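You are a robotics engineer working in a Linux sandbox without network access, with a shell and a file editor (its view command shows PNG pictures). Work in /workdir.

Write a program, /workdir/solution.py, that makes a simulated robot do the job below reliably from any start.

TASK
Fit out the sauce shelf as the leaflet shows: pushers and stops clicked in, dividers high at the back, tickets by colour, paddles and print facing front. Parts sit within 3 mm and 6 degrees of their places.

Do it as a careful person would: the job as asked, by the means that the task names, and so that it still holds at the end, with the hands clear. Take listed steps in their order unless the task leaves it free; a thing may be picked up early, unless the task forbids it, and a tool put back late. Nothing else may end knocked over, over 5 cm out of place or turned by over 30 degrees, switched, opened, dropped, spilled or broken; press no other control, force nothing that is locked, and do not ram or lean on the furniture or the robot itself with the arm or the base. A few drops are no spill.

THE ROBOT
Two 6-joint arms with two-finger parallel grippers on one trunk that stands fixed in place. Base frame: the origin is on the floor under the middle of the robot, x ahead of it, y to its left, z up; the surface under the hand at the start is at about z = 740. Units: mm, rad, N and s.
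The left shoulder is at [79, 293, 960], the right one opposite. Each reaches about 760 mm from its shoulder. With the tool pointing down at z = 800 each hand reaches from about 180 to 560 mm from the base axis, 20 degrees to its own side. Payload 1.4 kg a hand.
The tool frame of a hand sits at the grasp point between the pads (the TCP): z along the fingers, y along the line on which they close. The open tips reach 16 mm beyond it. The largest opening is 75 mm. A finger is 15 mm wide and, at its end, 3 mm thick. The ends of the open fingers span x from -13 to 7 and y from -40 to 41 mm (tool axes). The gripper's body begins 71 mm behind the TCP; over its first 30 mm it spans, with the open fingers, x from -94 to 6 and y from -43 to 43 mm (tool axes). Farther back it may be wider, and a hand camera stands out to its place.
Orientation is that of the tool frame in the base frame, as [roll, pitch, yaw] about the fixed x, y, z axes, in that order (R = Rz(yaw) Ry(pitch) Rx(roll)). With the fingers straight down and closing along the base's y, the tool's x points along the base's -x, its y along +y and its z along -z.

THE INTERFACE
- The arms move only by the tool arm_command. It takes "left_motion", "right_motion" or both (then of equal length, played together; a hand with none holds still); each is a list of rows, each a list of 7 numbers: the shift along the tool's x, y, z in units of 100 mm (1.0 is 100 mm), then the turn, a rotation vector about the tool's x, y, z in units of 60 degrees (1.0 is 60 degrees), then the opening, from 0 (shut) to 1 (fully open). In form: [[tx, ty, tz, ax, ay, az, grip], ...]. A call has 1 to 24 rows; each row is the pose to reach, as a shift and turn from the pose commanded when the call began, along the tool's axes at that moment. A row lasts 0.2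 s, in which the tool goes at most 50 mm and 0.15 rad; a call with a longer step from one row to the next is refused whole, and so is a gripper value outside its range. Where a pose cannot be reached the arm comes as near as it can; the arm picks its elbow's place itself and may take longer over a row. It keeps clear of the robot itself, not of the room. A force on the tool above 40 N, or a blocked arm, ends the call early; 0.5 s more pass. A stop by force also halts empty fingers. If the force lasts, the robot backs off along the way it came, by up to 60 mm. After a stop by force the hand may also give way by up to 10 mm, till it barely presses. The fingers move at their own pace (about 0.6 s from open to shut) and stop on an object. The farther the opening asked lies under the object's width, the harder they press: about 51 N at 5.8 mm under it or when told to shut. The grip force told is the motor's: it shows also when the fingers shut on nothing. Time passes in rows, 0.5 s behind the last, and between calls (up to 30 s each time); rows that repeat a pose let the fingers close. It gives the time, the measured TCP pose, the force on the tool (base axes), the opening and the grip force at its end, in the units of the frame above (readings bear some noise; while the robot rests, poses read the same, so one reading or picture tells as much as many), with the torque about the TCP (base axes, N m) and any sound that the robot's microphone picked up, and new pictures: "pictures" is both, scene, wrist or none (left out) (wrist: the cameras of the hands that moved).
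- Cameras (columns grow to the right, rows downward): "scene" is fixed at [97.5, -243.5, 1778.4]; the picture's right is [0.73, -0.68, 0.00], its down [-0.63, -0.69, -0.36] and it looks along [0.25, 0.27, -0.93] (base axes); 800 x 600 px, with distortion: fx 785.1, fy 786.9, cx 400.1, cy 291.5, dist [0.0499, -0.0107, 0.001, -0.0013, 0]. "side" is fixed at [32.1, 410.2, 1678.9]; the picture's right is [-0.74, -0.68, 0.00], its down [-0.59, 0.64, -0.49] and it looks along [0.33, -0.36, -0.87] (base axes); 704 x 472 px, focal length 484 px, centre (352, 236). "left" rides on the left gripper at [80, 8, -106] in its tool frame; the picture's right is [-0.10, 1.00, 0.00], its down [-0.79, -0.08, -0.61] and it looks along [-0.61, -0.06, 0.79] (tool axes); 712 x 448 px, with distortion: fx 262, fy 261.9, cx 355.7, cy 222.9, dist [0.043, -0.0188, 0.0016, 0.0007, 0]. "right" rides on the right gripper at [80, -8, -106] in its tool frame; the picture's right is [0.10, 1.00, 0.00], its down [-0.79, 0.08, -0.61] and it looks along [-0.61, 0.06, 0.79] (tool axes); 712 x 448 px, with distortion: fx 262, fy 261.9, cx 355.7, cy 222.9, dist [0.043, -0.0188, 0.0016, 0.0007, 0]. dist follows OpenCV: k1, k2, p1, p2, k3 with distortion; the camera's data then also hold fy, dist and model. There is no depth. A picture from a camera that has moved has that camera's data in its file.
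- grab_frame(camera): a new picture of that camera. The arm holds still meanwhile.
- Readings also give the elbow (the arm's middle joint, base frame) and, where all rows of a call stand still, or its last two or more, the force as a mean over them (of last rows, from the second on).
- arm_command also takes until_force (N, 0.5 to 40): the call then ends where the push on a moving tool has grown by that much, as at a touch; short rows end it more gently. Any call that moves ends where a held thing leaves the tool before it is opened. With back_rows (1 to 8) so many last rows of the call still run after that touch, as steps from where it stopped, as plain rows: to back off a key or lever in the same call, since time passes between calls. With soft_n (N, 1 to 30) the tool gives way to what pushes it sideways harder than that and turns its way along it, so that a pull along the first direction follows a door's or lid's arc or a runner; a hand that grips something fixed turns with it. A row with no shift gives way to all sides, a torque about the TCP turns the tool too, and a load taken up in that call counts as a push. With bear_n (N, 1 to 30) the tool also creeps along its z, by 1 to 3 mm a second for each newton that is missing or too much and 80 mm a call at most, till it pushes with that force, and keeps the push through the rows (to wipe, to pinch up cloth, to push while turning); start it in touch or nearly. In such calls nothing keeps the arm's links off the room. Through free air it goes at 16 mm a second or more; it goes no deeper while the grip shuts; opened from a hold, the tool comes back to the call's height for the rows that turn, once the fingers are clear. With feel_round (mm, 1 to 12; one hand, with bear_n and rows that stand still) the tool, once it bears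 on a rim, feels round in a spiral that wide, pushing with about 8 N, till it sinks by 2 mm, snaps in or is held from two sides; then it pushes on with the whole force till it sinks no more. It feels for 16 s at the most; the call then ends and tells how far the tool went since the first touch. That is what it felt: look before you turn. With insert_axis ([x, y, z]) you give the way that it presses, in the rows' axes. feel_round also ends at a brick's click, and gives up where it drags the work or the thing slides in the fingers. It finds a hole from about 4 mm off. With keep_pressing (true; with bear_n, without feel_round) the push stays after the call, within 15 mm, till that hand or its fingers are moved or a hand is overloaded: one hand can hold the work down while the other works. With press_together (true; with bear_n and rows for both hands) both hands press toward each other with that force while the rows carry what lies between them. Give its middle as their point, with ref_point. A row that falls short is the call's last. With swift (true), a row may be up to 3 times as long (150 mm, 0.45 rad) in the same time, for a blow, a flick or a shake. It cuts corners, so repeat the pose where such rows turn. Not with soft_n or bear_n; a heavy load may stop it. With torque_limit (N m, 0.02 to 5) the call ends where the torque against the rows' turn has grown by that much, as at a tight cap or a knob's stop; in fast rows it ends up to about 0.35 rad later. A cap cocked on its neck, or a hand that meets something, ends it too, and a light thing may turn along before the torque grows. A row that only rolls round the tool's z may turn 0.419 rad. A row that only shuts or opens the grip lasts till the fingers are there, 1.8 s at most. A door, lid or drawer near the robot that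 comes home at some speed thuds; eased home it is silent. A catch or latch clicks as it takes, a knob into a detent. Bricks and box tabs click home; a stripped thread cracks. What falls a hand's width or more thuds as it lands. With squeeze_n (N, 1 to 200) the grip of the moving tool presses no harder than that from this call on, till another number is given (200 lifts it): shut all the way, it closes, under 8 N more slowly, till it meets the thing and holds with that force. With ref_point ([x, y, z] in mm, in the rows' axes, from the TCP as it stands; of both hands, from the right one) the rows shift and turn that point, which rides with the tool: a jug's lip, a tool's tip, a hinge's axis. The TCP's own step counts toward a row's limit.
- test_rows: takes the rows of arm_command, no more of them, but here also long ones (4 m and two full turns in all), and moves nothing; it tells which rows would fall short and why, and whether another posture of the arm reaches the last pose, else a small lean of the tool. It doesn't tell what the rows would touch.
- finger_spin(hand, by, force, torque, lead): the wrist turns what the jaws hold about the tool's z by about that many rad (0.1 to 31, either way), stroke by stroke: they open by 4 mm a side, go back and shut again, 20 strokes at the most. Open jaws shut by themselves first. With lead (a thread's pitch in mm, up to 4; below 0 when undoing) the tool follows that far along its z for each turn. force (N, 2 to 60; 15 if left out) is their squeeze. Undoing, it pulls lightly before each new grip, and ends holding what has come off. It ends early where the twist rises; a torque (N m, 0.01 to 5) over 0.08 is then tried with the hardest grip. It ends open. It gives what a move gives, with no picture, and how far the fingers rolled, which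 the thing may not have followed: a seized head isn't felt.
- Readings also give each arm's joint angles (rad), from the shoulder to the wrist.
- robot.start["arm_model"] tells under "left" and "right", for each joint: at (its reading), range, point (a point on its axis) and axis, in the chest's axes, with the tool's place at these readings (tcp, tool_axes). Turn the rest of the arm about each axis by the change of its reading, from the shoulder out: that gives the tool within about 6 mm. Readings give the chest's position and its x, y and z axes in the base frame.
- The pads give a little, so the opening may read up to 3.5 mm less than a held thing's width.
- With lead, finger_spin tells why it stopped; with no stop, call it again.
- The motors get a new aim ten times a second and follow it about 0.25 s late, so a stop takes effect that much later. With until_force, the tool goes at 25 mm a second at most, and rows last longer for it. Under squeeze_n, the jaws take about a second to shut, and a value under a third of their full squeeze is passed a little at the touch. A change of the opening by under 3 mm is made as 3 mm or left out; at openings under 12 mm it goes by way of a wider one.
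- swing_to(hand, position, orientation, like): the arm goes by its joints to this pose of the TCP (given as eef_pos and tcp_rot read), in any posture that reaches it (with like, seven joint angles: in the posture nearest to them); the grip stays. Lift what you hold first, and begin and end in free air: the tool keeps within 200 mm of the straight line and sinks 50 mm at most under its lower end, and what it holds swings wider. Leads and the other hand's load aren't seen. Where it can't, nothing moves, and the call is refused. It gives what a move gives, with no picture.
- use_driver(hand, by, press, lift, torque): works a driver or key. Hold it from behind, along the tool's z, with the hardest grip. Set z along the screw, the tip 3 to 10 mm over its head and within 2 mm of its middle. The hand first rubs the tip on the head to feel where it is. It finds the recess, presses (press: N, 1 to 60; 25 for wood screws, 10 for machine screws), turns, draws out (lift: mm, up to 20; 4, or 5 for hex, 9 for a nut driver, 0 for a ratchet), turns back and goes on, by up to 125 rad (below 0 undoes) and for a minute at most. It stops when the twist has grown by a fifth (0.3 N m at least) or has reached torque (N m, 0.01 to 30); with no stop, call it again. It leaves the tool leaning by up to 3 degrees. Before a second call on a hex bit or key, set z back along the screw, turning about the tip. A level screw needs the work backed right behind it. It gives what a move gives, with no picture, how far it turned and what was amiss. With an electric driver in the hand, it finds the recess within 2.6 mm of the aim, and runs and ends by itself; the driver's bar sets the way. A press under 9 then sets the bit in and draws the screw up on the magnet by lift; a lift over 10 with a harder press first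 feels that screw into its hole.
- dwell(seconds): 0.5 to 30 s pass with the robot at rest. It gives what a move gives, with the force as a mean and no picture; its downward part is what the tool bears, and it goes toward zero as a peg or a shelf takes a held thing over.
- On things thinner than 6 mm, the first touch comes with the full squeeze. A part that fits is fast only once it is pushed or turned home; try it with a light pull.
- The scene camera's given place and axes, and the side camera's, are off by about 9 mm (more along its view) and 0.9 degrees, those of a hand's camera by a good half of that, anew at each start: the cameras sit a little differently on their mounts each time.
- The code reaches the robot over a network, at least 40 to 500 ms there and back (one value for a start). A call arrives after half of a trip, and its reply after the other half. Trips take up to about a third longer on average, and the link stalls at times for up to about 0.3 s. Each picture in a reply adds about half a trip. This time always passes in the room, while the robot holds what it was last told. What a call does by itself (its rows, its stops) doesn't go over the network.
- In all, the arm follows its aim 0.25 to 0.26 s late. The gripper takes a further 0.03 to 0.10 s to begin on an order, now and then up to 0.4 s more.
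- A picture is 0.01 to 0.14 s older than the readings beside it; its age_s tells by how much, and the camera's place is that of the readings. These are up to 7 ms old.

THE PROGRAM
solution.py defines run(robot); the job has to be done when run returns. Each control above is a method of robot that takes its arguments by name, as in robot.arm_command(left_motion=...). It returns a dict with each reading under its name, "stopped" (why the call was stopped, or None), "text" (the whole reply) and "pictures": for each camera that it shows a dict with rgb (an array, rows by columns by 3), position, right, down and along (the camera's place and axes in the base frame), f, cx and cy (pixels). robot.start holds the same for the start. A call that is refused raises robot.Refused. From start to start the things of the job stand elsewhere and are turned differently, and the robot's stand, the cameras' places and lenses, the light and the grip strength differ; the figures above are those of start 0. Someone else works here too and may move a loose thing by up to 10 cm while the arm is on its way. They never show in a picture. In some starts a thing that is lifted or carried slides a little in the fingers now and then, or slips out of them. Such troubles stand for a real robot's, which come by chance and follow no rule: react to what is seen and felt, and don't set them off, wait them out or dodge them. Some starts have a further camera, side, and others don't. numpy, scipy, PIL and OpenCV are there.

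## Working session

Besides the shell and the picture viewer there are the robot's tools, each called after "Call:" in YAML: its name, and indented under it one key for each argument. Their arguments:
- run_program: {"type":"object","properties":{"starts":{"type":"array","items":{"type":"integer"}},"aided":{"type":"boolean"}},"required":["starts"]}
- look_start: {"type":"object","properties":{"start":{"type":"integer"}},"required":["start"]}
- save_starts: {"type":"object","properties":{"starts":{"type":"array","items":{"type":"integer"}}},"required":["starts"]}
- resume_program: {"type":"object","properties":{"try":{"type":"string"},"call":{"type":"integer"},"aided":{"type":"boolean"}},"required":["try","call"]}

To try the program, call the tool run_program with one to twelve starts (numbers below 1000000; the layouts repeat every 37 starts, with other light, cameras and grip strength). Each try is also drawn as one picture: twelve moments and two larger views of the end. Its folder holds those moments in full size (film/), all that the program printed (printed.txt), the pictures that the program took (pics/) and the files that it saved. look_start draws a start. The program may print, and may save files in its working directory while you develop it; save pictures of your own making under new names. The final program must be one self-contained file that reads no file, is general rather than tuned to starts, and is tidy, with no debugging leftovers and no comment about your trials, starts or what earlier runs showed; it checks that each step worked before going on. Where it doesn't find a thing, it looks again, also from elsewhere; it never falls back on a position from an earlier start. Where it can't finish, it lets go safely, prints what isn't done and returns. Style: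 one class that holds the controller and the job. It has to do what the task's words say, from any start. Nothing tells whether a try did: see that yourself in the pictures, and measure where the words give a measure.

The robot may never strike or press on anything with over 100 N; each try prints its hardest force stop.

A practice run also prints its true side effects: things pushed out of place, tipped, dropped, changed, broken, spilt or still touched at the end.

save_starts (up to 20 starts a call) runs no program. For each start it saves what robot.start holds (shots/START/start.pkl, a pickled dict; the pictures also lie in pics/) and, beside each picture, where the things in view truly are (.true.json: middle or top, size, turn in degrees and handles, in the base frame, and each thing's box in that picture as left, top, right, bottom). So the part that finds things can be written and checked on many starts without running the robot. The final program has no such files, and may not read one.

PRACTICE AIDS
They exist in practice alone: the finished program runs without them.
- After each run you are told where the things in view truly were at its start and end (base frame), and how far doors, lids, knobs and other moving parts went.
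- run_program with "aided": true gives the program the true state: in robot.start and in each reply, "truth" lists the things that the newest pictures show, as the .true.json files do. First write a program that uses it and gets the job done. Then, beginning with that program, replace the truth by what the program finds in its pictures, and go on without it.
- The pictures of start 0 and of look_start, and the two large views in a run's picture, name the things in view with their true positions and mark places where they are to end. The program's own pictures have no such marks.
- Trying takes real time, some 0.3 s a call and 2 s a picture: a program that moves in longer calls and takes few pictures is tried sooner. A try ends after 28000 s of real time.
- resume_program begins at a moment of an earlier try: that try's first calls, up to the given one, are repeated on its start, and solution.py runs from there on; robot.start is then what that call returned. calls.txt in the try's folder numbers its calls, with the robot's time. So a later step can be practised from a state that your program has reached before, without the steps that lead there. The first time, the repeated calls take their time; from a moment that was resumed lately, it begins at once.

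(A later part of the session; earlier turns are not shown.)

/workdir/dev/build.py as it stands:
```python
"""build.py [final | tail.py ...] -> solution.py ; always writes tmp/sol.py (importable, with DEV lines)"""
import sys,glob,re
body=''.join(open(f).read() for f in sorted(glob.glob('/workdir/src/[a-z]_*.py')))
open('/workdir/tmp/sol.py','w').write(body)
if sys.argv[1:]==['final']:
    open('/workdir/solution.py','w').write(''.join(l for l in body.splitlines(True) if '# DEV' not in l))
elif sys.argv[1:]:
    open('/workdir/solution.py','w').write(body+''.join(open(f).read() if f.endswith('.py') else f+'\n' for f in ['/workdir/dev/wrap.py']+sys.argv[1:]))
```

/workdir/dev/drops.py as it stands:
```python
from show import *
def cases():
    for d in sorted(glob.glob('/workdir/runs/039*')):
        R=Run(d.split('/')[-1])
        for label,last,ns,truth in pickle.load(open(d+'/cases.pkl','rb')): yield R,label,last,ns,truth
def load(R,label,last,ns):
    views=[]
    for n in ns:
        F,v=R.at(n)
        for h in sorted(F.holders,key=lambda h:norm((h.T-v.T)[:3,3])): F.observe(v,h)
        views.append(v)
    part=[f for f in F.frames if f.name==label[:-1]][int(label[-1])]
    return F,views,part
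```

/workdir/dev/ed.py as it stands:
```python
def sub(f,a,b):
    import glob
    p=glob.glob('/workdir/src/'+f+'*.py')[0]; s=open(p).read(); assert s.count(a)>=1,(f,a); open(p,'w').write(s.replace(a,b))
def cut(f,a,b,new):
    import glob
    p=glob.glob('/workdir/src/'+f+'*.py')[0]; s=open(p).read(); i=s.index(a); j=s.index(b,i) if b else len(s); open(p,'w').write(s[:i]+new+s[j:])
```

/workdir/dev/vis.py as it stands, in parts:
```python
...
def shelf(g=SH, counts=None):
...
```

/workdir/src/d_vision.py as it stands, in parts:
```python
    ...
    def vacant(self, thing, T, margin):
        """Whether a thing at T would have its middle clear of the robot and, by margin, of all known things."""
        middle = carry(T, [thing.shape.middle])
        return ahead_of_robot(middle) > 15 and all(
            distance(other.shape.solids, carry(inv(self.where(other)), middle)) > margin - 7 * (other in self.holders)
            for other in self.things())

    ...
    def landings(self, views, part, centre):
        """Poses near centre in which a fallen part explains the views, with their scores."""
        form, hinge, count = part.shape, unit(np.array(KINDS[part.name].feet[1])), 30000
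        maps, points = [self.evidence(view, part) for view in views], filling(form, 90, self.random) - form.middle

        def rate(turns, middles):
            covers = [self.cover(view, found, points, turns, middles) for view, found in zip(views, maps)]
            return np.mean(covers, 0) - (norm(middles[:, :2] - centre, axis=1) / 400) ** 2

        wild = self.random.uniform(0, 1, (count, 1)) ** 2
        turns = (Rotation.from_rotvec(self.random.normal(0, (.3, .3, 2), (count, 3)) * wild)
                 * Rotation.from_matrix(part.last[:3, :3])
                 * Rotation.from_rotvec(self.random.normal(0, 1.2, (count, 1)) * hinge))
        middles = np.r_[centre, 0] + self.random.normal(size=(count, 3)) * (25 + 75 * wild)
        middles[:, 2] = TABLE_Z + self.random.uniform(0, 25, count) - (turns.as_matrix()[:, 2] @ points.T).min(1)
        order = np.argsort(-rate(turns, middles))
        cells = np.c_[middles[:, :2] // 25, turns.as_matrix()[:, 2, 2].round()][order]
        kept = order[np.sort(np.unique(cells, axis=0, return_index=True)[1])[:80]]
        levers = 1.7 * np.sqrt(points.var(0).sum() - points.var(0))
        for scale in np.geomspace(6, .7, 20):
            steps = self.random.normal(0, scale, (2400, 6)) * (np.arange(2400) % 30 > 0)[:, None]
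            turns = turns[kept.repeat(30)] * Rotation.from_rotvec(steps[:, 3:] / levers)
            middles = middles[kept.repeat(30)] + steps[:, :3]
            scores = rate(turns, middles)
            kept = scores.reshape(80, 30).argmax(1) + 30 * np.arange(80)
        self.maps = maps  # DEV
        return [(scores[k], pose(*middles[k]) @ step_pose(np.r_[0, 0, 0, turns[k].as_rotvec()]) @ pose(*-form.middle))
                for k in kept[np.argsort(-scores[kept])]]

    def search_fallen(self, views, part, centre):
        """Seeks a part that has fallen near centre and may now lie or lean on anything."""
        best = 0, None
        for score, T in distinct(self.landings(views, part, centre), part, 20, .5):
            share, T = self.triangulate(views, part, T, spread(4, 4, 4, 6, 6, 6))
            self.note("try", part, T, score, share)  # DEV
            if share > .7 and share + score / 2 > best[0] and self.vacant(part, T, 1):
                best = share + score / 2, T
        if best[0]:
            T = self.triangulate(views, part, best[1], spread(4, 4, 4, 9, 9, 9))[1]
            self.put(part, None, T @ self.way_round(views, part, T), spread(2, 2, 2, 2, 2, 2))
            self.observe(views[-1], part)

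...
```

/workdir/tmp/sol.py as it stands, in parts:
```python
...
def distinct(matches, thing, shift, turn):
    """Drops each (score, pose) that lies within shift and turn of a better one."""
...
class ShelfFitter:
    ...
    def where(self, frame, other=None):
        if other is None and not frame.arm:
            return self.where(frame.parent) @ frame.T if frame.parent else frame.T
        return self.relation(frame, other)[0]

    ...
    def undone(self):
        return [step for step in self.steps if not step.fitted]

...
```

```bash
cd /workdir; cat src/b_shapes.py; cat dev/big.py; cat dev/x4.py dev/x1.py
```

```text
# ---------------------------------------------------------------- shapes

TABLE_Z = 740.
COLOURS = dict(table=(80, 110, 95), white=(225, 220, 205), wood=(205, 165, 105), clear=(200, 200, 215),
               black=(40, 42, 50), steel=(150, 155, 170), slot=(70, 60, 45), blue=(30, 60, 140),
               red=(200, 45, 45), green=(50, 150, 60), yellow=(215, 185, 30), shade=(120, 90, 60),
               label=(215, 215, 230), room=(190, 190, 190))
LANES = dict(yellow=-88, green=0, red=88)
DIVIDER_ROWS = (-132, -44, 44, 132)
SHELF_REACH, SHELF_TRAVEL = 395., (-100., 36.)
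MOST_MOVES, MOST_MISHAPS, MOST_REPEATS = 100, 16, 3
FULL_GAP, GRASP_PLAY, RELEASE_PLAY = 75., 13., 8.


def solid(corners, colour, radius=0., spacing=2.5):
    """A convex body: its bounding planes, and points along its edges, which may be rounded."""
    corners = np.array(corners, float)
    hull = ConvexHull(corners)
    planes = np.unique(hull.equations.round(6), axis=0)
    touches = np.abs(corners @ planes[:, :3].T + planes[:, 3]) < 1e-3
    edges = []
    for a, b in itertools.combinations(range(len(corners)), 2):
        faces, along = planes[touches[a] & touches[b], :3], corners[b] - corners[a]
        length = norm(along) - 2 * max(radius, .7)
        if len(faces) == 2 and length > 0:
            count = int(length / spacing) + 1
            points = corners[a] + along / 2 + np.outer((np.arange(count) + .5) / count - .5, unit(along) * length)
            edges.append(np.c_[points, np.tile([*unit(along), *faces.ravel(), radius], (count, 1))])
    return Record(corners=corners, planes=planes, edges=edges, colour=np.array(COLOURS[colour], float),
                  volume=hull.volume, centre=corners.mean(0), size=norm(corners - corners.mean(0), axis=1).max(),
                  finish=(colour, radius, spacing))


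def box(xs, ys, zs, colour, radius=0., spacing=2.5):
    return solid(list(itertools.product(xs, ys, zs)), colour, radius, spacing)


def span(middle, width):
    return middle - width / 2, middle + width / 2


def shape(traced, untraced=(), by_hue=False):
    """Joins solids to a shape. The edges of the traced ones are sought in pictures, by hue alone if told so."""
    edges = [(number, edge) for number, body in enumerate(traced) for edge in body.edges]
    table = np.vstack([np.c_[edge, np.tile([number, line], (len(edge), 1))]
                       for line, (number, edge) in enumerate(edges)])
    solids = [*traced, *untraced]
    middle = np.average([body.centre for body in solids], 0, [body.volume for body in solids])
    return Record(solids=solids, traced=traced, untraced=untraced, middle=middle, by_hue=by_hue, held=None,
                  corners=np.vstack([body.corners for body in solids]), points=table[:, :3], along=table[:, 3:6],
                  faces=table[:, 6:12].reshape(-1, 2, 3), radius=table[:, 12:13], owner=table[:, 13].astype(int),
                  line=table[:, 14].astype(int))


def joined(form, addition, T):
    """A shape with another one added to it at the pose T."""
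    traced, untraced = ([solid(carry(T, body.corners), *body.finish) for body in bodies]
                        for bodies in (addition.traced, addition.untraced))
    return shape([*form.traced, *traced], [*form.untraced, *untraced])


def shelf_shape():
    """Like every part's frame, the shelf's has x toward the back, y to the left and its origin at the foot."""
    solids = [box((-115, 115), (-150, 150), (1.5, 10), "white", .7, 5),
              box((-115, -70), (-150, 150), (6, 22), "white", 0, 4),
              box((78, 115), (-150, 150), (6, 22), "white", 0, 4)]
    slots = [(x, y, 20.8, 5.8) for x in (-93, 93) for y in DIVIDER_ROWS] + [(101, y, 10.8, 10.8) for y in (-88, 88)]
    studs = []
    for colour, y in LANES.items():
        solids.append(box((-70, 78), span(y, 40.2), (10, 14), colour, 1.1, 4))
        studs.append(box(span(48, 14), span(y, 14), (12, 24), "steel", 1.5))
        slots += [(-79, y, 5.8, 60.8), (-106, y, 5.8, 56.8)]
    return shape(solids + [box(span(x, a), span(y, b), (22, 22.02), "slot") for x, y, a, b in slots], studs)


def rack_shape(length, width):
    sides = span(0, length), span(0, width)
    return shape([box(*sides, (11.8, 12), "wood", 0, 4)], [box(*sides, (0, 11.8), "shade")])


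def pusher_shape():
    coil = [(-1 + 12 * np.cos(a), y, 29 + 12 * np.sin(a)) for a in np.arange(10) * np.pi / 5 for y in (-11, 11)]
    return shape([box((-22, -17), (-26, 26), (0, 58), "black", 2, 1.5),
                  box((-19, 17), (-17, 17), (0, 16), "black", .3, 1.5),
                  box((-19, 12), (12, 17), (13, 44), "black", 2, 1.5),
                  box((-19, 12), (-17, -12), (13, 44), "black", 2, 1.5)], [solid(coil, "steel")])


def post(x, y, length, width, height, colour, radius):
    """An upright with a bevelled foot."""
    return solid([(a, b, z) for z, bevel in ((0, 3), (1.5, 0), (height, 0))
                  for a in span(x, length - bevel) for b in span(y, width - bevel)], colour, radius, 1.5)


def stop_shape():
    return shape([post(0, 0, 5, 60, 52, "clear", .8)])


def ticket_shape(colour):
    """In the hand, its top lies in the shade of the fingers, and its price box is traced instead."""
    form = shape([post(0, 0, 5, 56, 36, colour, .8)], by_hue=True)
    price = box((-2.55, -2.5), span(0, 26.9), (14.4, 23.6), "label", 0, 1.2)
    top = box(span(0, 5), span(0, 56), (26, 36), colour)
    form.held = shape([post(0, 0, 5, 56, 28, colour, .8), price], [top], by_hue=True)
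    return form


def divider_shape():
    profile = ((-104, 11), (104, 11), (104, 68), (53, 68), (-104, 40))
    return shape([solid([(x, y, z) for x, z in profile for y in (-2.5, 2.5)], "clear", 1)]
                 + [post(x, 0, 20, 5, 13, "clear", .7) for x in (-93, 93)])


def header_shape():
    return shape([box((-5, 5), (-100, 100), (79, 120), "blue", 2)]
                 + [post(0, y, 10, 10, 85, "blue", 1.2) for y in (-88, 88)])


@functools.lru_cache(maxsize=None)
def hand_shape(gap, sense):
    """The gripper in its tool frame: two fingers, each with a root and a toothed bar, and the body."""
    sections = ((14.5, -9.2, 0, 2.8), (-8, -27.6, .7, 5.8), (-49.5, -60.2, 2, 21.9))     # z, back, inner, outer
    fingers = [solid([(x, side * (gap / 2 + y), z) for z, back, *ys in piece for x in (back, 6.5) for y in ys],
                     "black", 0, 1.5) for side in (-1, 1) for piece in (sections[:2], sections[1:])]
    rest = [box((-94, 6), (-43, 43), (-200, -71), "black")]
    for side, xs in ((sense, (-25, -10)), (-sense, (-78, -63))):
        rest += [box((-78, 0), side * np.add(gap / 2, (2, 25)), (-72, -49), "black"),
                 box(xs, side * np.add(gap / 2, (-42, 2)), (-72, -56), "black")]
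    return shape(fingers, rest)


def ahead_of_robot(points):
    """How far points stay ahead of the robot's mounting plate and, above it, of the arms' bases."""
    return (points[:, 0] - np.interp(points[:, 2], (860, 875), (160, 140))).min()


def stances(form, step):
    """The poses in which a shape lies firmly on the plane z = 0, turned in steps of so many degrees."""
    poses = []
    for plane in np.unique(ConvexHull(form.corners).equations.round(6), axis=0):
        T = pose(pitch=np.degrees(np.arcsin(plane[0])), roll=np.degrees(np.arctan2(-plane[1], -plane[2])))
        corners = carry(T, form.corners - form.middle)
        height = -corners[:, 2].min()
        if -ConvexHull(corners[corners[:, 2] < .01 - height, :2]).equations[:, 2].max() > .3 * height:
            poses += [pose(z=height, yaw=yaw) @ T @ pose(*-form.middle) for yaw in range(0, 360, step)]
    return poses


def filling(form, count, random):
    """Random points inside a shape."""
    points = random.uniform(form.corners.min(0), form.corners.max(0), (6 * count, 3))
    return np.array([point for point in points if distance(form.solids, point[None]) < 0][:count])


def entry(body, eye, rays, grow=0.):
    """Where the rays (eye + t * ray) enter a solid: t, or infinity for those that miss it."""
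    room = -(body.planes[:, :3] @ eye + body.planes[:, 3] - grow)
    rate = rays @ body.planes[:, :3].T + 1e-12
    t = room / rate
    near, far = np.where(rate < 0, t, 0).max(1), np.where(rate > 0, t, np.inf).min(1)
    return np.where((near < far) & (far > 0), near, np.inf)


def cast(placed, eye, rays):
    """Depth and colour along rays through (shape, pose, growth) triples; the table lies behind them."""
    depth, colour = np.full(len(rays), np.inf), np.tile(np.array(COLOURS["table"], float), (len(rays), 1))
    for form, T, grow in placed:
        start, local = carry(inv(T), eye), rays @ T[:3, :3]
        heading = unit(local)
        for body in form.solids:
            to = body.centre - start
            near = np.flatnonzero(to @ to - (heading @ to) ** 2 < (body.size + 2 * abs(grow)) ** 2)
            if len(near):
                t = entry(body, start, local[near], grow)
                first = t < depth[near]
                depth[near[first]], colour[near[first]] = t[first], body.colour
    return depth, colour


def distance(solids, points):
    """About how far the nearest of the points lies outside the solids."""
    return min((points @ body.planes[:, :3].T + body.planes[:, 3]).max(1).min() for body in solids)


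def separation(solids, form, T):
    """About how far a shape at the pose T is from the solids."""
    return min(distance(solids, carry(T, np.vstack([form.points[::2], form.corners]))),
               distance(form.solids, carry(inv(T), np.vstack([body.corners for body in solids]))))


def tightness(room):
    """The cost of working with so little room."""
    return (6 / min(room, 6)) ** 2 - 1 if room > .5 else np.inf


# ---------------------------------------------------------------- pictures

def project(view, points):
    """Pixels of points that are given in the camera's frame."""
    xy = points[..., :2] / np.maximum(points[..., 2:], 1e-3)
    r2 = np.minimum((xy ** 2).sum(-1, keepdims=True), 3.2)
    k1, k2, p1, p2 = view.dist[:4]
    bent = xy * (1 + k1 * r2 + k2 * r2 ** 2 + 2 * np.clip(xy, -2, 2) @ [[p2], [p1]]) + r2 * [p2, p1]
    return np.clip(bent * view.focal + view.centre, -9999, 9999)


def in_frame(view, pixels):
    return ((pixels > 4) & (pixels < np.array(view.image.shape[1::-1]) - 5)).all(-1)


def sample(image, pixels):
    return cv2.remap(image, pixels.astype(np.float32), None, cv2.INTER_LINEAR, borderMode=cv2.BORDER_REPLICATE)


def trace(view, rim, T):
    """An outline's pixels and outward normals, and how a step of its pose moves it along them."""
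    pixels = project(view, carry(T, rim.points))
    slope = np.stack([project(view, carry(T, rim.points + .01 * e)) - pixels for e in np.eye(3)], 2) / .01
    normals = unit(np.einsum("nij,nj->ni", slope, rim.along)) @ [[0, 1], [-1, 0]]
    normals *= np.sign(np.einsum("ni,nij,nj->n", normals, slope, rim.outward))[:, None]
    rate = np.einsum("ni,nij->nj", normals, slope)
    grain = np.maximum(1, norm(rate, axis=1, keepdims=True) / 3)        # very near edges count in coarser pixels
    return pixels, normals * grain, np.c_[rate, np.cross(rim.points, rate)] / grain


def seek_edges(view, rim, pixels, normals, reach):
    """Offset and strength of the expected change of colour along each normal."""
    steps = np.arange(-reach - 1.5, reach + 1.51, .5)
    lines = pixels[:, None] + normals[:, None] * steps[:, None]
    aside = (normals @ [[0, 1], [-1, 0]])[:, None]
    profile = np.einsum("nsc,nc->ns", sum(sample(view.image, lines + k * aside) for k in (-1, 0, 1)) / 3, rim.contrast)
    fall, steps = (profile[:, :-4] - profile[:, 4:]) / 2, steps[3:-3]
    fall[rim.faint] = np.maximum(fall, -.6 * fall)[rim.faint]
    peaks = np.where((fall[:, 1:-1] >= fall[:, :-2]) & (fall[:, 1:-1] > fall[:, 2:]), fall[:, 1:-1], 0).clip(0)
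    rows, best = np.arange(len(pixels)), (np.sqrt(peaks) * np.exp(-.5 * (steps / reach) ** 2)).argmax(1)
    a, b, c = (fall[rows, best + k] for k in range(3))
    return steps[best] + np.clip((a - c) / np.minimum(a - 2 * b + c, -1e-6), -1, 1) / 4, peaks[rows, best]


def tone(colour):
    """Colours on a scale on which hue counts more than brightness."""
    colour = np.log(colour + 25, dtype=np.float32)
    return colour - .65 * colour.mean(-1, keepdims=True)


def likeness(ground, model, mask):
    """The correlation of a masked model with a picture at every shift."""
    mask = mask / mask.sum()
    model = model - np.tensordot(mask, model, 2)

    def mean(image, weights):
        return cv2.matchTemplate(np.ascontiguousarray(image), weights, cv2.TM_CCORR)

    variance = mean((ground ** 2).sum(2), mask) - sum(mean(ground[..., c], mask) ** 2 for c in range(3))
    power = np.tensordot(mask, model ** 2, 2).sum()
    return mean(ground, model * mask[..., None]) / np.sqrt((variance.clip(0) + .15 * power) * power)


def distinct(matches, thing, shift, turn):
    """Drops each (score, pose) that lies within shift and turn of a better one."""
    kept = []
    for score, T in matches:
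        if all(norm(carry(T - U, thing.shape.middle)) > shift or norm(pose_step(inv(U) @ T)[3:]) > turn
               for _, U in kept):
            kept.append((score, T))
        if len(kept) == 8:
            break
    return kept


# ---------------------------------------------------------------- how the parts are held and seated

def grasps(*holds):
    """Tool poses in a part's frame, all round each hold: (place of the pads, yaw of the hand, width, cost)."""
    return [Record(T=tool_pose(*place, yaw + turn, pitch) @ pose(3, 0, -3), width=width, cost=cost, by_tips=False)
            for place, yaw, width, cost in holds for turn in (0, 180) for pitch in np.arange(-135, 136, 7.5)]


def nips(facing, *holds):
    """Tool poses that come at a plate's faces and take its edges by the fingertips: (place, spin, width) each."""
    return [Record(T=pose(*place, facing + side, 90) @ pose(yaw=spin + turn, z=-abs(tilt) / 8)
                   @ pose(pitch=tilt) @ pose(1.4, 0, -14.5), width=width, cost=abs(tilt) / 10, by_tips=True)
            for place, spin, width in holds for side in (0, 180) for turn in (0, 180) for tilt in range(-36, 37, 12)]


KINDS = dict(
    pusher=Record(depth=10, clicks=True, feet=[(0, -15, 0), (0, 15, 0)], wiggle=.7, nips=[],
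                  grasps=grasps(((4, 0, 36), 0, 34, 0), ((-19.5, 0, 48), 0, 52, 1),
                                ((-5, 12, 33), 90, 34, 6), ((-5, -12, 33), 90, 34, 6))),
    stop=Record(depth=12, clicks=True, feet=[(0, -30, 0), (0, 30, 0)], wiggle=.7,
                grasps=grasps(((0, 0, 42), 0, 60, 0)),
                nips=nips(0, ((0, 0, 12), 0, 60), *(((0, y, 26), 90, 52) for y in (-16, 0, 16)))),
    ticket=Record(depth=12, clicks=False, feet=[(0, -28, 0), (0, 28, 0)], wiggle=.7,
                  grasps=grasps(((-2, 0, 33), 0, 56, 0)),
                  nips=nips(0, ((0, 0, 7), 0, 56), *(((0, y, 18), 90, 36) for y in (-14, 0, 14)))),
    divider=Record(depth=11, clicks=False, feet=[(-93, 0, 0), (93, 0, 0)], wiggle=1.1,
                   grasps=grasps(((10, 0, 50), 0, 5, 0), ((38, 0, 57), 0, 5, .3), ((-35, 0, 42), 0, 5, .6),
                                 ((15, 0, 56), 0, 5, 1)),
                   nips=nips(90, ((68, 0, 39.5), 90, 57), ((10, 0, 36.3), 90, 50.6), ((-45, 0, 31.4), 90, 40.8))),
    header=Record(depth=12, clicks=False, feet=[(0, -88, 0), (0, 88, 0)], wiggle=1.1,
                  grasps=grasps(*(((0, y, 108), 90, 10, abs(y) / 50) for y in range(-75, 76, 25))),
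                  nips=nips(0, *(((0, y, 99.5), 90, 41) for y in (-50, 0, 50)))))


def in_seat(part):
    """The covariance of the pose of a part in its seat, where it may stand high or lean about its feet."""
    hinge = np.r_[0, 0, 0, unit(np.array(KINDS[part.name].feet[1]))]
    return spread(.4, .4, 1.5, .8, .8, .4) + np.outer(hinge, hinge) * np.radians(3) ** 2

"""big.py a|b|N.. : fallen dividers/headers of runs 039, 048, 049 -> search results; sheet of failures (or all with V=1)"""
from drops import *
import re,time
def all_cases():
    for R,label,last,ns,truth in cases():
        if label[0] in 'dh': yield R,label,last,ns
    for d in sorted(glob.glob('/workdir/runs/04[289]*')):
        R=Run(d.split('/')[-1])
        for n in re.findall(r'^\[(\d+)\] MISHAP.*(?:purpose|left the tool)',open(d+'/log.txt').read(),re.M):
            ns=[k for k in R.snaps if k>int(n)][:3]; F=R.fitter(zlib.decompress(R.snaps[ns[0]][4])); p=F.move.part
            if p.name[0] in 'dh' and not F.held(p): yield R,p.name+str([f is p for f in F.frames if f.name==p.name].index(True)),p.last,ns
ims=[]; arg=sys.argv[1:]
for k,(R,label,last,ns) in enumerate(all_cases()):
    if not (str(k) in arg or 'ab'[k%2] in arg): continue
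    F,views,part=load(R,label,last,ns); part.last=last; part.T=None; F.notes.clear(); t=time.time()
    F.search_fallen(views,part,carry(last,part.shape.middle)[:2]); tries=[x[2:] for x in F.notes if x[0]=='try']
    b=max(tries,key=lambda x:x[1]/2+x[2]); T=b[0] if part.T is None else part.T
    print(k,R.dir[-12:].replace('start',''),label[0]+label[-1],'%.2f %.2f'%b[1:],'top %.2f %.2f'%max(x[1:] for x in tries),carry(T,part.shape.middle).round().astype(int),'%.0f'%np.degrees(np.arccos(T[2,2])),'' if part.T is not None else 'MISS',flush=True)
    if os.environ.get('V')=='top': T=max(tries,key=lambda x:x[1])[0]
    ims+=[overlay(v,[(inv(v.T)@T,Record(points=part.shape.points[::5]),None)],.8,(200,160),str(k)) for v in views]
if len(ims)<60 and os.environ.get('V'): sheet(ims,6)

def hook(F):
    def drop(s, arm):
        s.lifts = getattr(s, "lifts", []) + [arm.load.name]
        if getattr(arm.load, "dropped", False) or s.lifts.count(arm.load.name) != s.when.get(arm.load.name, 1): return ShelfFitter.lift(s, arm)
        arm.load.dropped = True
        s.glide(arm, pose(z=22) @ s.where(arm.hand), 6)
        s.glide(arm, pose(*s.random.choice([-1, 1], 2) * s.random.uniform(4, 9, 2), s.random.uniform(10, 30)) @ s.where(arm.hand))
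        pivot = pose(*s.where(arm.hand)[:3, 3]); a = s.random.choice([-1, 1]) * s.random.uniform(6, 14)
        s.glide(arm, pivot @ (pose(pitch=a) if arm.grasp.width > 20 else pose(roll=a / 2)) @ inv(pivot) @ s.where(arm.hand))
        s.open_to(arm, arm.grasp.width + 14); s.glide(arm, pose(z=30) @ s.where(arm.hand)); s.open_to(arm, 0)
        raise RuntimeError("dropped on purpose")
    Dev.lift = drop
def main(F):
    hook(F)
    if not RESUME:
        F.take_stock()
        rng = F.random = np.random.default_rng(int(abs(F.left.errors[0, 3]) * 1e7))
        F.when = dict(divider=rng.integers(1, 5), stop=rng.integers(1, 4), ticket=rng.integers(1, 4), pusher=rng.integers(1, 4))
        steps = dict(s=F.steps[3 + rng.integers(3)], d=F.steps[6 + rng.integers(4)], t=F.steps[10 + rng.integers(3)], h=F.steps[13])
        
        F.steps = [steps[k] for k in WHICH] if WHICH.islower() else [st for st in F.steps if st.parts[0].name[0].upper() in WHICH]
    F.work()

def main(F): F.work()
```

```bash
cd /workdir; export OMP_NUM_THREADS=1; python dev/build.py; cd dev; V=top python big.py 21 25 28 31 18 19 20 2>&1 | tail
```

```text
18 048_300 d1 0.25 0.63 top 0.32 0.15 [501 230 759] 82 MISS
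19 048_300 d2 0.27 0.28 top 0.29 0.22 [497 245 768] 148 MISS
20 048_300 d3 0.20 0.21 top 0.21 0.12 [500 252 761] 160 MISS
21 048_300 d3 0.58 0.58 top 0.58 0.58 [342  -8 743] 89 MISS
25 048_326 d0 0.73 0.66 top 0.73 0.66 [456 232 753] 95 MISS
28 049_326 d2 0.06 0.35 top 0.09 0.23 [456 107 781] 42 MISS
31 049_339 h0 0.39 0.69 top 0.39 0.69 [391 481 748] 98 MISS
```

View /workdir/tmp/a.png

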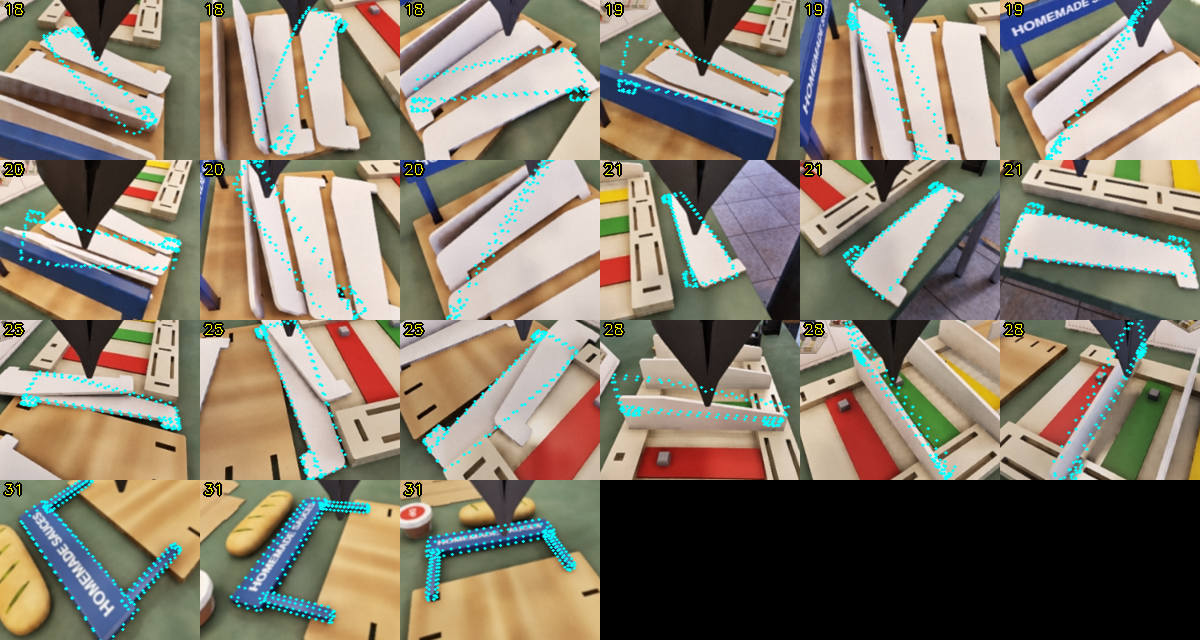

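```bash
cd /workdir; export OMP_NUM_THREADS=1; rm -rf tmp/src_049; cp -r src tmp/src_049; python - <<'E'
import sys; sys.path.insert(0,'dev')
from ed import *
sub('d','''        for scale in np.geomspace(6, .7, 20):
            steps = self.random.normal(0, scale, (2400, 6)) * (np.arange(2400) % 30 > 0)[:, None]
''','''        for number, scale in enumerate(np.geomspace(6, .7, 24)):
            steps = self.random.normal(0, scale, (2400, 6)) * (np.arange(2400) % 30 > 0)[:, None]
            if number == 6:                 # the worst poses make way for the best ones, turned over
                kept[-24:] = np.tile(kept[:8], 3)
                steps[-720:, 3:] += np.diag(np.pi * levers).repeat(240, 0)
''')
sub('d','''            kept = scores.reshape(80, 30).argmax(1) + 30 * np.arange(80)
''','''            kept = scores.reshape(80, 30).argmax(1) + 30 * np.arange(80)
            kept = kept[np.argsort(-scores[kept])]
''')
sub('d','for k in kept[np.argsort(-scores[kept])]]','for k in kept]')
sub('d','''        """Seeks a part that has fallen near centre and may now lie or lean on anything."""
        best = 0, None
        for score, T in distinct(self.landings(views, part, centre), part, 20, .5):
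''','''        """Seeks a part that has fallen near centre: it may lie or lean on anything, or stand in its place below."""
        best, places = (0, None), [self.shelf.T @ step.goal for step in self.undone() if part in step.parts]
        below = [(.3, T) for T in places if norm((T - part.last)[:2, 3]) < 30]
        for score, T in below + distinct(self.landings(views, part, centre), part, 20, .5):
''')
sub('d','if share > .7 and share + score / 2 > best[0] and self.vacant(part, T, 1):','if share > .72 - min(score, .5) / 5 and share + score / 2 > best[0] and self.vacant(part, T, 1):')
E
python dev/build.py; cd dev; (python big.py a > ../tmp/ba.txt 2>&1 &  python big.py b > ../tmp/bb.txt 2>&1; wait); sort -n ../tmp/ba.txt ../tmp/bb.txt
```

```text
0 039_200 d0 0.30 0.36 top 0.30 0.36 [471  99 790] 3 MISS
1 039_200 h0 0.40 0.91 top 0.40 0.91 [439 235 781] 143 
2 039_202 d0 0.15 0.65 top 0.16 0.49 [454 135 780] 11 MISS
3 039_202 h0 0.34 0.74 top 0.34 0.74 [416 367 751] 100 
4 039_202 d1 0.13 0.52 top 0.14 0.29 [459 136 790] 9 MISS
5 039_203 d0 0.21 0.93 top 0.21 0.93 [410 278 780] 1 
6 039_203 h0 -0.00 0.00 top -0.00 0.00 [399 378 741] 86 MISS
7 039_203 d1 0.18 0.58 top 0.18 0.28 [411 269 784] 14 MISS
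8 039_204 d0 0.25 0.67 top 0.25 0.64 [507 250 775] 171 MISS
9 039_204 h0 0.38 0.91 top 0.38 0.91 [457 416 833] 4 
10 039_204 d1 0.33 0.50 top 0.34 0.33 [501 241 780] 162 MISS
11 039_205 d0 0.15 0.71 top 0.30 0.44 [468 197 806] 5 
12 039_205 h0 0.43 0.94 top 0.43 0.94 [400 423 834] 4 
13 039_205 d1 0.61 0.74 top 0.61 0.74 [467 233 753] 116 
14 039_209 d0 0.73 0.94 top 0.74 0.46 [466 241 760] 99 
15 039_209 d1 0.59 0.88 top 0.59 0.88 [467 241 762] 99 
16 042_326 d0 0.33 0.95 top 0.34 0.70 [466 290 755] 90 
17 048_300 d0 0.39 0.93 top 0.39 0.93 [502 194 755] 90 
18 048_300 d1 0.25 0.56 top 0.32 0.14 [501 230 759] 83 MISS
19 048_300 d2 0.27 0.33 top 0.29 0.17 [487 248 770] 27 MISS
20 048_300 d3 0.20 0.20 top 0.23 0.18 [495 294 816] 29 MISS
21 048_300 d3 0.60 0.89 top 0.60 0.89 [347  -7 743] 90 
22 048_326 d0 0.72 0.93 top 0.72 0.93 [457 243 749] 107 
23 048_326 d1 0.59 0.89 top 0.62 0.64 [453 284 760] 86 
24 048_326 d2 0.65 0.93 top 0.65 0.93 [450 379 755] 91 
25 048_326 d0 0.72 0.66 top 0.72 0.66 [456 232 752] 98 
26 049_300 d0 0.38 0.94 top 0.38 0.94 [509 195 755] 90 
27 049_313 d0 0.59 0.89 top 0.59 0.89 [459  79 748] 103 
28 049_326 d2 0.30 0.84 top 0.30 0.84 [469 109 790] 1 
29 049_326 d3 0.54 0.94 top 0.55 0.47 [436 430 755] 91 
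30 049_339 d2 0.71 0.90 top 0.71 0.90 [399 277 755] 89 
31 049_339 h0 0.41 0.68 top 0.41 0.68 [391 481 748] 98 
```

```bash
cd /workdir/dev; export OMP_NUM_THREADS=1; V=1 python big.py 0 2 4 7 8 10 11 1 2>&1 | tail
```

```text
0 039_200 d0 0.30 0.36 top 0.30 0.36 [471  99 790] 3 MISS
1 039_200 h0 0.40 0.91 top 0.40 0.91 [439 235 781] 143 
2 039_202 d0 0.15 0.65 top 0.16 0.49 [454 135 780] 11 MISS
4 039_202 d1 0.13 0.52 top 0.14 0.29 [459 136 790] 9 MISS
7 039_203 d1 0.18 0.58 top 0.18 0.28 [411 269 784] 14 MISS
8 039_204 d0 0.25 0.67 top 0.25 0.64 [507 250 775] 171 MISS
10 039_204 d1 0.33 0.50 top 0.34 0.33 [501 241 780] 162 MISS
11 039_205 d0 0.15 0.71 top 0.30 0.44 [468 197 806] 5 
```

View /workdir/tmp/a.png

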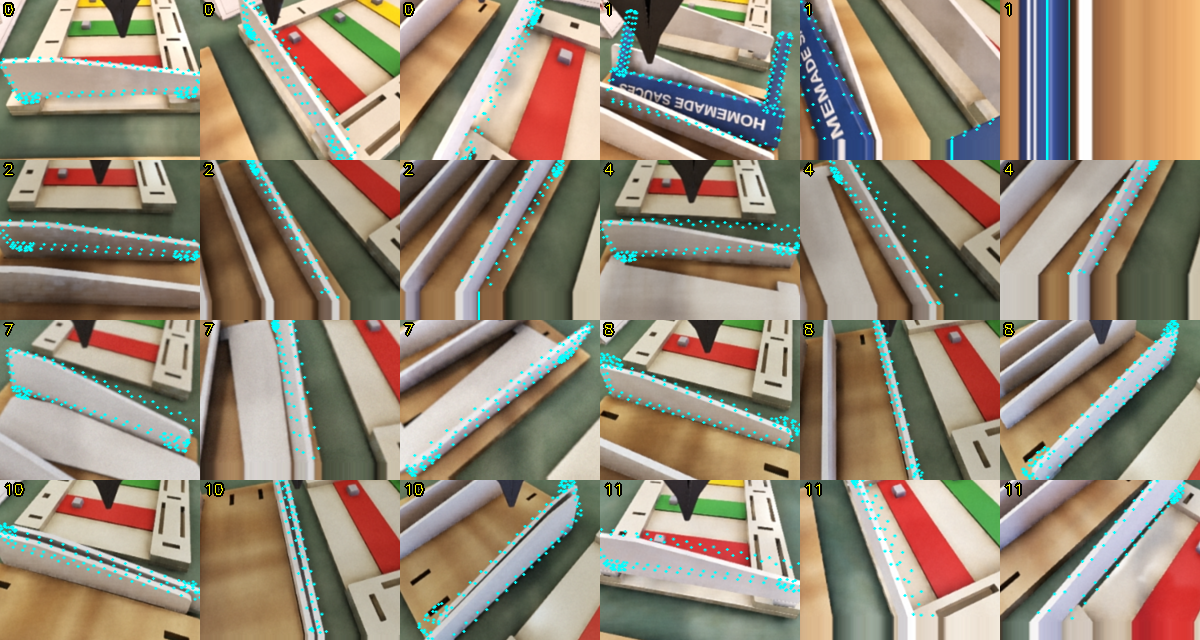

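```bash
cd /workdir; cat src/c_filter.py; cat dev/drops.py
```

```text
class ShelfFitter:
    """The controller and the job."""

    def __init__(self, robot):
        self.robot, self.reading = robot, robot.start
        self.cov = np.zeros((0, 0))
        self.frames, self.drawn, self.inspected, self.mishaps = [], 0., False, 0
        self.table, self.step, self.move = np.zeros((1, 3)), None, None
        self.random = np.random.default_rng(0)
        self.left, self.right = self.arms = [self.new_arm("left", 1), self.new_arm("right", -1)]
        self.cameras = {name: self.new_frame(name, T=self.camera_pose(picture), cov=spread(10, 10, 15, 1, 1, 1))
                        for name, picture in robot.start["pictures"].items() if name in ("scene", "side")}
        self.shelf = self.new_frame("shelf", shelf_shape())
        self.small_rack = self.new_frame("rack", rack_shape(156.8, 184.8))
        self.long_rack = self.new_frame("rack", rack_shape(230.4, 210.4))
        self.pushers = [self.new_frame("pusher", pusher_shape()) for _ in LANES]
        self.stops = [self.new_part("stop", stop_shape(), self.small_rack, pose(x, 48)) for x in (-60, 0, 60)]
        self.tickets = [self.new_part("ticket", ticket_shape(colour), self.small_rack, pose(x, -48))
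                        for x, colour in ((0, "red"), (60, "green"), (-60, "yellow"))]
        self.dividers = [self.new_part("divider", divider_shape(), self.long_rack, pose(0, y, 1))
                         for y in (-84, -42, 0, 42)]
        self.header = self.new_part("header", header_shape(), self.long_rack, pose(0, 88, yaw=90))
        self.holders = [self.shelf, self.small_rack, self.long_rack]
        self.parts = [*self.pushers, *self.stops, *self.dividers, *self.tickets, self.header]
        lanes = LANES["red"], LANES["green"], LANES["yellow"]
        self.steps = [Record(parts=parts, goal=goal, fitted=None, faulty=False, repeats=0) for parts, goal in (
            *((self.pushers, pose(48, y, 14)) for y in lanes),
            *((self.stops, pose(-79, y, 10)) for y in lanes),
            *((self.dividers, pose(0, y, 11)) for y in DIVIDER_ROWS),
            *(([ticket], pose(-106, y, 10)) for ticket, y in zip(self.tickets, lanes)),
            ([self.header], pose(101, 0, 10)))]

    # ------------------------------------------------------------ the filter

    def new_states(self, cov):
        first = len(self.cov)
        self.cov = np.pad(self.cov, (0, len(cov)))
        self.cov[first:, first:] = cov
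        return slice(first, len(self.cov))

    def new_frame(self, name, form=None, parent=None, T=None, cov=np.zeros((6, 6))):
        """Something with an uncertain pose T in its parent's frame; T is None until it has been found."""
        self.frames.append(Record(states=self.new_states(cov), name=name, shape=form, whole=None, parent=parent, T=T,
                                  last=None, arm=None, doubted=False, clicked=False, shunned=[]))
        return self.frames[-1]

    def new_part(self, name, form, rack, T):
        return self.new_frame(name, form, rack, T, spread(.4, .4, .2, 1, 1, .5))

    def new_arm(self, side, sense):
        """An arm's joints are each off by an offset, a flex under load, some play and a rest that drifts."""
        arm = Record(side=side, sense=sense, load=None, calibrated=False, gap=FULL_GAP,
                     chain=arm_chain(self.reading["arm_model"][side], self.reading["chest position"]),
                     errors=np.zeros((4, 6)), bias=np.zeros(6), drift=np.array([1.2, 1.2, 1.2, 2.5, 2.5, 3]) / 1000)
        arm.errors[1:3] = np.array([[1, 1, 1, 12, 12, 12], [2, .5, .5, 1, 2, 2]]) / 1000
        deviations = np.r_[20, 20, 20, 60, 60, 60, .5, .5, .5, 6, 6, 6, 1, 1, 1, 2, 2, 2, arm.drift * 1000] / 1000
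        arm.states = self.new_states(np.diag(deviations ** 2))
        arm.q = arm.aim = joint_angles(arm.chain, self.read_pose(arm))
        arm.base = self.new_frame("base", T=pose(*arm.chain.origin), cov=spread(4, 4, 6, .6, .6, .1))
        arm.hand = self.new_frame("hand", hand_shape(arm.gap, sense), arm.base, np.eye(4))
        arm.hand.arm = arm
        mount = inv(self.read_pose(arm)) @ self.camera_pose(self.reading["pictures"][side])
        arm.camera = self.new_frame(side, None, arm.hand, mount, spread(4, 4, 6, .5, .5, .5))
        arm.housing = box(*mount[:3, 3:] + [(-18, 22), (-22, 22), (-25, 15)], "black")
        return arm

    def read_pose(self, arm):
        roll, pitch, yaw = np.degrees(self.reading[arm.side + "_tcp_rot"])
        return pose(*self.reading[arm.side + "_eef_pos"], yaw, pitch, roll)

    @staticmethod
    def camera_pose(picture):
        T = pose(*picture["position"])
        T[:3, :3] = Rotation.from_matrix(np.transpose([picture[k] for k in ("right", "down", "along")])).as_matrix()
        return T

    @staticmethod
    def causes(arm, q, lead):
        """What each of a joint's four errors is multiplied by, at q with the aim ahead of it by lead."""
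        torque = forward(arm.chain, q)[2] - STIFFNESS * lead
        return np.array([np.ones(6), torque, np.clip(torque / STIFFNESS / FRICTION, -1, 1), np.ones(6)])

    def linearise(self, frame):
        """A frame's pose in the room, and the step that an error of each state would give it."""
        if frame is None:
            return np.eye(4), np.zeros((6, len(self.cov)))
        T, slope = self.linearise(frame.parent)
        if frame.arm:
            arm = frame.arm
            causes = self.causes(arm, arm.q, arm.aim - arm.bias - arm.q)
            tool, twists, _ = forward(arm.chain, arm.q + (causes * arm.errors).sum(0))
            T = T @ pose(*-arm.chain.origin)
            slope[:, arm.states] = np.tile(adjoint(T) @ twists, 4) * causes.ravel()
            T = T @ tool
        T = T @ frame.T
        slope[:, frame.states] = adjoint(T)
        return T, slope

    def relation(self, frame, other):
        """A frame's pose in another's, and its slope by the states, as steps in the frame itself."""
        (T, slope), (U, other_slope) = self.linearise(frame), self.linearise(other)
        return inv(U) @ T, adjoint(inv(T)) @ (slope - other_slope)

    def where(self, frame, other=None):
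        if other is None and not frame.arm:
            return self.where(frame.parent) @ frame.T if frame.parent else frame.T
        return self.relation(frame, other)[0]

    def correct(self, slope, weight, pull, noise):
        """Takes in a measured step, given by its information matrix and vector and by further noise."""
        gain = self.cov @ slope.T @ inv(np.eye(6) + weight @ (slope @ self.cov @ slope.T + noise))
        change = gain @ pull
        self.cov -= gain @ weight @ slope @ self.cov
        self.cov = (self.cov + self.cov.T) / 2
        for arm in self.arms:
            arm.errors += change[arm.states].reshape(4, 6)
        for frame in self.frames:
            if frame.T is not None:
                frame.T = frame.T @ step_pose(change[frame.states])

    def loosen(self, frame, cov):
        self.cov[frame.states, frame.states] += cov

    def put(self, frame, parent, T, cov=np.zeros((6, 6))):
        """Forgets what was known of a frame and sets it anew."""
        frame.parent, frame.T = parent, T
        self.cov[frame.states] = self.cov[:, frame.states] = 0
        self.loosen(frame, cov)

    def hand_to(self, frame, parent, cov):
        """From now on the frame rides on another parent."""
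        frame.T, slope = self.relation(frame, parent)
        frame.parent = parent
        change = np.eye(len(self.cov))
        change[frame.states] = slope
        self.cov = change @ self.cov @ change.T
        self.loosen(frame, cov)

    def take_reading(self, reading):
        self.reading = reading
        for arm in self.arms:
            if arm.load and "snap" in str(reading.get("heard")):
                arm.load.clicked = True
            q = joint_angles(arm.chain, self.read_pose(arm))
            keep = np.exp(-np.abs(q - arm.q) / .3 - norm(q - arm.q) / 1.5 - .01)
            rest = np.arange(arm.states.stop - 6, arm.states.stop)
            self.cov[rest] *= keep[:, None]
            self.cov[:, rest] *= keep
            self.cov[rest, rest] += (1 - keep ** 2) * arm.drift ** 2
            arm.errors[3] *= keep
            arm.q = q

    def known(self, frame):
        return frame is None or frame.T is not None and self.known(frame.parent)

    def held(self, thing):
        return any(arm.load is thing for arm in self.arms)

    def fitted(self):
        return [step.fitted for step in self.steps if step.fitted]

    def things(self):
        return [frame for frame in self.frames if frame.shape and not frame.arm and self.known(frame)]

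from show import *
def cases():
    for d in sorted(glob.glob('/workdir/runs/039*')):
        R=Run(d.split('/')[-1])
        for label,last,ns,truth in pickle.load(open(d+'/cases.pkl','rb')): yield R,label,last,ns,truth
def load(R,label,last,ns):
    views=[]
    for n in ns:
        F,v=R.at(n)
        for h in sorted(F.holders,key=lambda h:norm((h.T-v.T)[:3,3])): F.observe(v,h)
        views.append(v)
    part=[f for f in F.frames if f.name==label[:-1]][int(label[-1])]
    return F,views,part
```

```bash
cd /workdir; export OMP_NUM_THREADS=1; python - <<'E'
import sys; sys.path.insert(0,'dev')
from ed import *
sub('d','''or stand in its place below."""
        best, places = (0, None), [self.shelf.T @ step.goal for step in self.undone() if part in step.parts]
        below = [(.3, T) for T in places if norm((T - part.last)[:2, 3]) < 30]
''','''or stand in a seat below."""
        best, seats = (0, None), [self.move.source, self.move.target] if self.move and self.move.part is part else []
        seats = [self.where(holder) @ T for holder, T in seats if holder in self.holders]
        below = [(.3, T) for T in seats if norm((T - part.last)[:2, 3]) < 40]
''')
sub('d','share > .72 - min(score, .5) / 5','share > .8 - min(score, .5) / 3')
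E
python dev/build.py; cd dev; (python big.py a > ../tmp/ba.txt 2>&1 &  python big.py b > ../tmp/bb.txt 2>&1; wait); sort -n ../tmp/ba.txt ../tmp/bb.txt;  (python fallen.py a > ../tmp/ba.txt 2>&1 &  python fallen.py b > ../tmp/bb.txt 2>&1; wait); sort -n ../tmp/ba.txt ../tmp/bb.txt
```

```text
0 039_200 d0 0.08 0.45 top 0.09 0.41 [454 111 757] 33 MISS
1 039_200 h0 0.40 0.91 top 0.40 0.91 [439 235 781] 143 
2 039_202 d0 0.15 0.65 top 0.16 0.49 [454 135 780] 11 MISS
3 039_202 h0 0.34 0.74 top 0.34 0.74 [416 367 751] 100 
4 039_202 d1 0.13 0.52 top 0.14 0.29 [459 136 790] 9 MISS
5 039_203 d0 0.21 0.93 top 0.21 0.93 [410 278 780] 1 
6 039_203 h0 -0.00 0.00 top -0.00 0.00 [399 378 741] 86 MISS
7 039_203 d1 0.18 0.58 top 0.18 0.28 [411 269 784] 14 MISS
8 039_204 d0 0.25 0.67 top 0.25 0.64 [507 250 775] 171 MISS
9 039_204 h0 0.38 0.91 top 0.38 0.91 [457 416 833] 4 
10 039_204 d1 0.33 0.50 top 0.34 0.33 [501 241 780] 162 MISS
11 039_205 d0 0.15 0.71 top 0.17 0.26 [466 199 801] 13 MISS
12 039_205 h0 0.43 0.94 top 0.43 0.94 [400 423 834] 4 
13 039_205 d1 0.61 0.74 top 0.61 0.74 [467 233 753] 116 
14 039_209 d0 0.73 0.94 top 0.74 0.46 [466 241 760] 99 
15 039_209 d1 0.59 0.88 top 0.59 0.88 [467 241 762] 99 
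16 042_326 d0 0.33 0.95 top 0.34 0.70 [466 290 755] 90 
17 048_300 d0 0.39 0.93 top 0.39 0.93 [502 194 755] 90 
18 048_300 d1 0.25 0.56 top 0.32 0.14 [501 230 759] 83 MISS
19 048_300 d2 0.30 0.40 top 0.30 0.40 [512 265 794] 4 MISS
20 048_300 d3 0.30 0.35 top 0.30 0.35 [514 306 775] 6 MISS
21 048_300 d3 0.60 0.89 top 0.60 0.89 [347  -7 743] 90 
22 048_326 d0 0.72 0.93 top 0.72 0.93 [457 243 749] 107 
23 048_326 d1 0.59 0.89 top 0.62 0.64 [453 284 760] 86 
24 048_326 d2 0.65 0.93 top 0.65 0.93 [450 379 755] 91 
25 048_326 d0 0.72 0.66 top 0.72 0.66 [456 232 752] 98 
26 049_300 d0 0.38 0.94 top 0.38 0.94 [509 195 755] 90 
27 049_313 d0 0.59 0.89 top 0.59 0.89 [459  79 748] 103 
28 049_326 d2 0.30 0.84 top 0.30 0.84 [469 109 790] 1 
29 049_326 d3 0.54 0.94 top 0.55 0.47 [436 430 755] 91 
30 049_339 d2 0.71 0.90 top 0.71 0.90 [399 277 755] 89 
31 049_339 h0 0.41 0.68 top 0.41 0.68 [391 481 748] 98 
0 stop2 0.62 0.95 3/16:16 x[1 0 0] | right 5 goal 0s
1 ticket2 0.70 0.99 4/25:25 x[1 0 0] L0.3,0.4,0.4 | right 6 goal 0s
2 stop1 0.35 0.98 3/15:15 x[1 0 0] | right 5 goal 0s
3 ticket0 0.21 0.96 3/0:1 x[1 0 0] L0.1,0.2,0.0 | NO PLAN 0s
4 divider0 0.09 0.51 
5 header0 0.39 0.91 3/142:143 x[0 1 1] | NO PLAN 0s
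6 stop1 0.51 0.92 11/0:1 x[1 0 0] | right 5 goal 0s
7 ticket0 0.40 0.97 11/0:1 x[1 0 0] L0.2,0.3,0.3 | right 21 goal 0s
8 stop2 0.59 0.95 9/99:100 x[0 0 1] | right 20 over 5s
9 ticket1 0.45 0.98 14/0:0 x[1 0 0] L0.5,0.5,0.5 | right 6 goal 0s
10 divider0 0.15 0.73 
11 header0 0.34 0.74 8/100:100 x[ 0  0 -1] | left 12 over 30s
12 divider1 0.11 0.57 
13 stop1 0.16 0.86 4/180:1 x[1 0 0] | left 5 goal 0s
14 ticket2 0.50 1.00 5/90:89 x[ 0  0 -1] L0.4,0.4,0.5 | NO PLAN 1s
15 stop2 0.68 1.00 6/90:90 x[ 0  0 -1] | right 12 over 6s
16 ticket1 0.33 0.98 6/14:12 x[1 0 0] L0.4,0.5,0.4 | right 6 goal 0s
17 divider0 0.21 0.93 3/0:1 x[1 0 0] | left 5 goal 0s
18 header0 -0.00 0.00 
19 divider1 0.28 0.50 
20 stop2 0.37 0.98 6/106:106 x[ 0  0 -1] | NO PLAN 0s
21 ticket1 0.57 1.00 6/90:91 x[0 0 1] L0.0,0.0,0.0 | right 15 over 1s
22 stop0 0.16 0.83 7/14:13 x[1 0 0] | right 5 goal 0s
23 ticket0 0.85 0.99 8/90:85 x[0 0 1] L0.0,0.0,0.0 | right 16 over 1s
24 divider0 0.25 0.67 
25 header0 0.38 0.91 8/4:4 x[0 1 0] | NO PLAN 25s
26 divider1 0.33 0.48 
27 stop1 0.75 1.00 6/87:87 x[0 0 1] | right 11 over 5s
28 ticket1 0.27 1.00 7/0:1 x[1 0 0] L0.5,0.0,0.4 | right 5 goal 0s
29 stop2 0.67 1.00 7/91:90 x[ 0  0 -1] | right 24 over 1s
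30 ticket0 0.33 0.98 7/10:10 x[1 0 0] L0.3,0.2,0.3 | right 6 goal 0s
31 divider0 0.15 0.73 
32 header0 0.43 0.94 7/4:4 x[0 1 0] | left 9 goal 0s
33 divider1 0.61 0.88 8/116:116 x[1 0 0] | NO PLAN 0s
34 stop0 0.36 1.00 2/0:0 x[1 0 0] | right 5 goal 0s
35 ticket2 0.72 1.00 2/90:87 x[0 0 1] L0.0,0.0,0.0 | right 12 over 2s
36 stop2 0.55 0.73 5/74:80 x[ 0  0 -1] | right 13 over 2s
37 ticket1 0.11 0.94 2/8:8 x[1 0 0] L0.5,0.0,0.0 | NO PLAN 0s
38 divider0 0.73 0.95 2/99:99 x[1 0 0] | left 18 over 14s
39 divider1 0.25 0.91 1/0:2 x[1 0 0] | left 5 goal 0s
```

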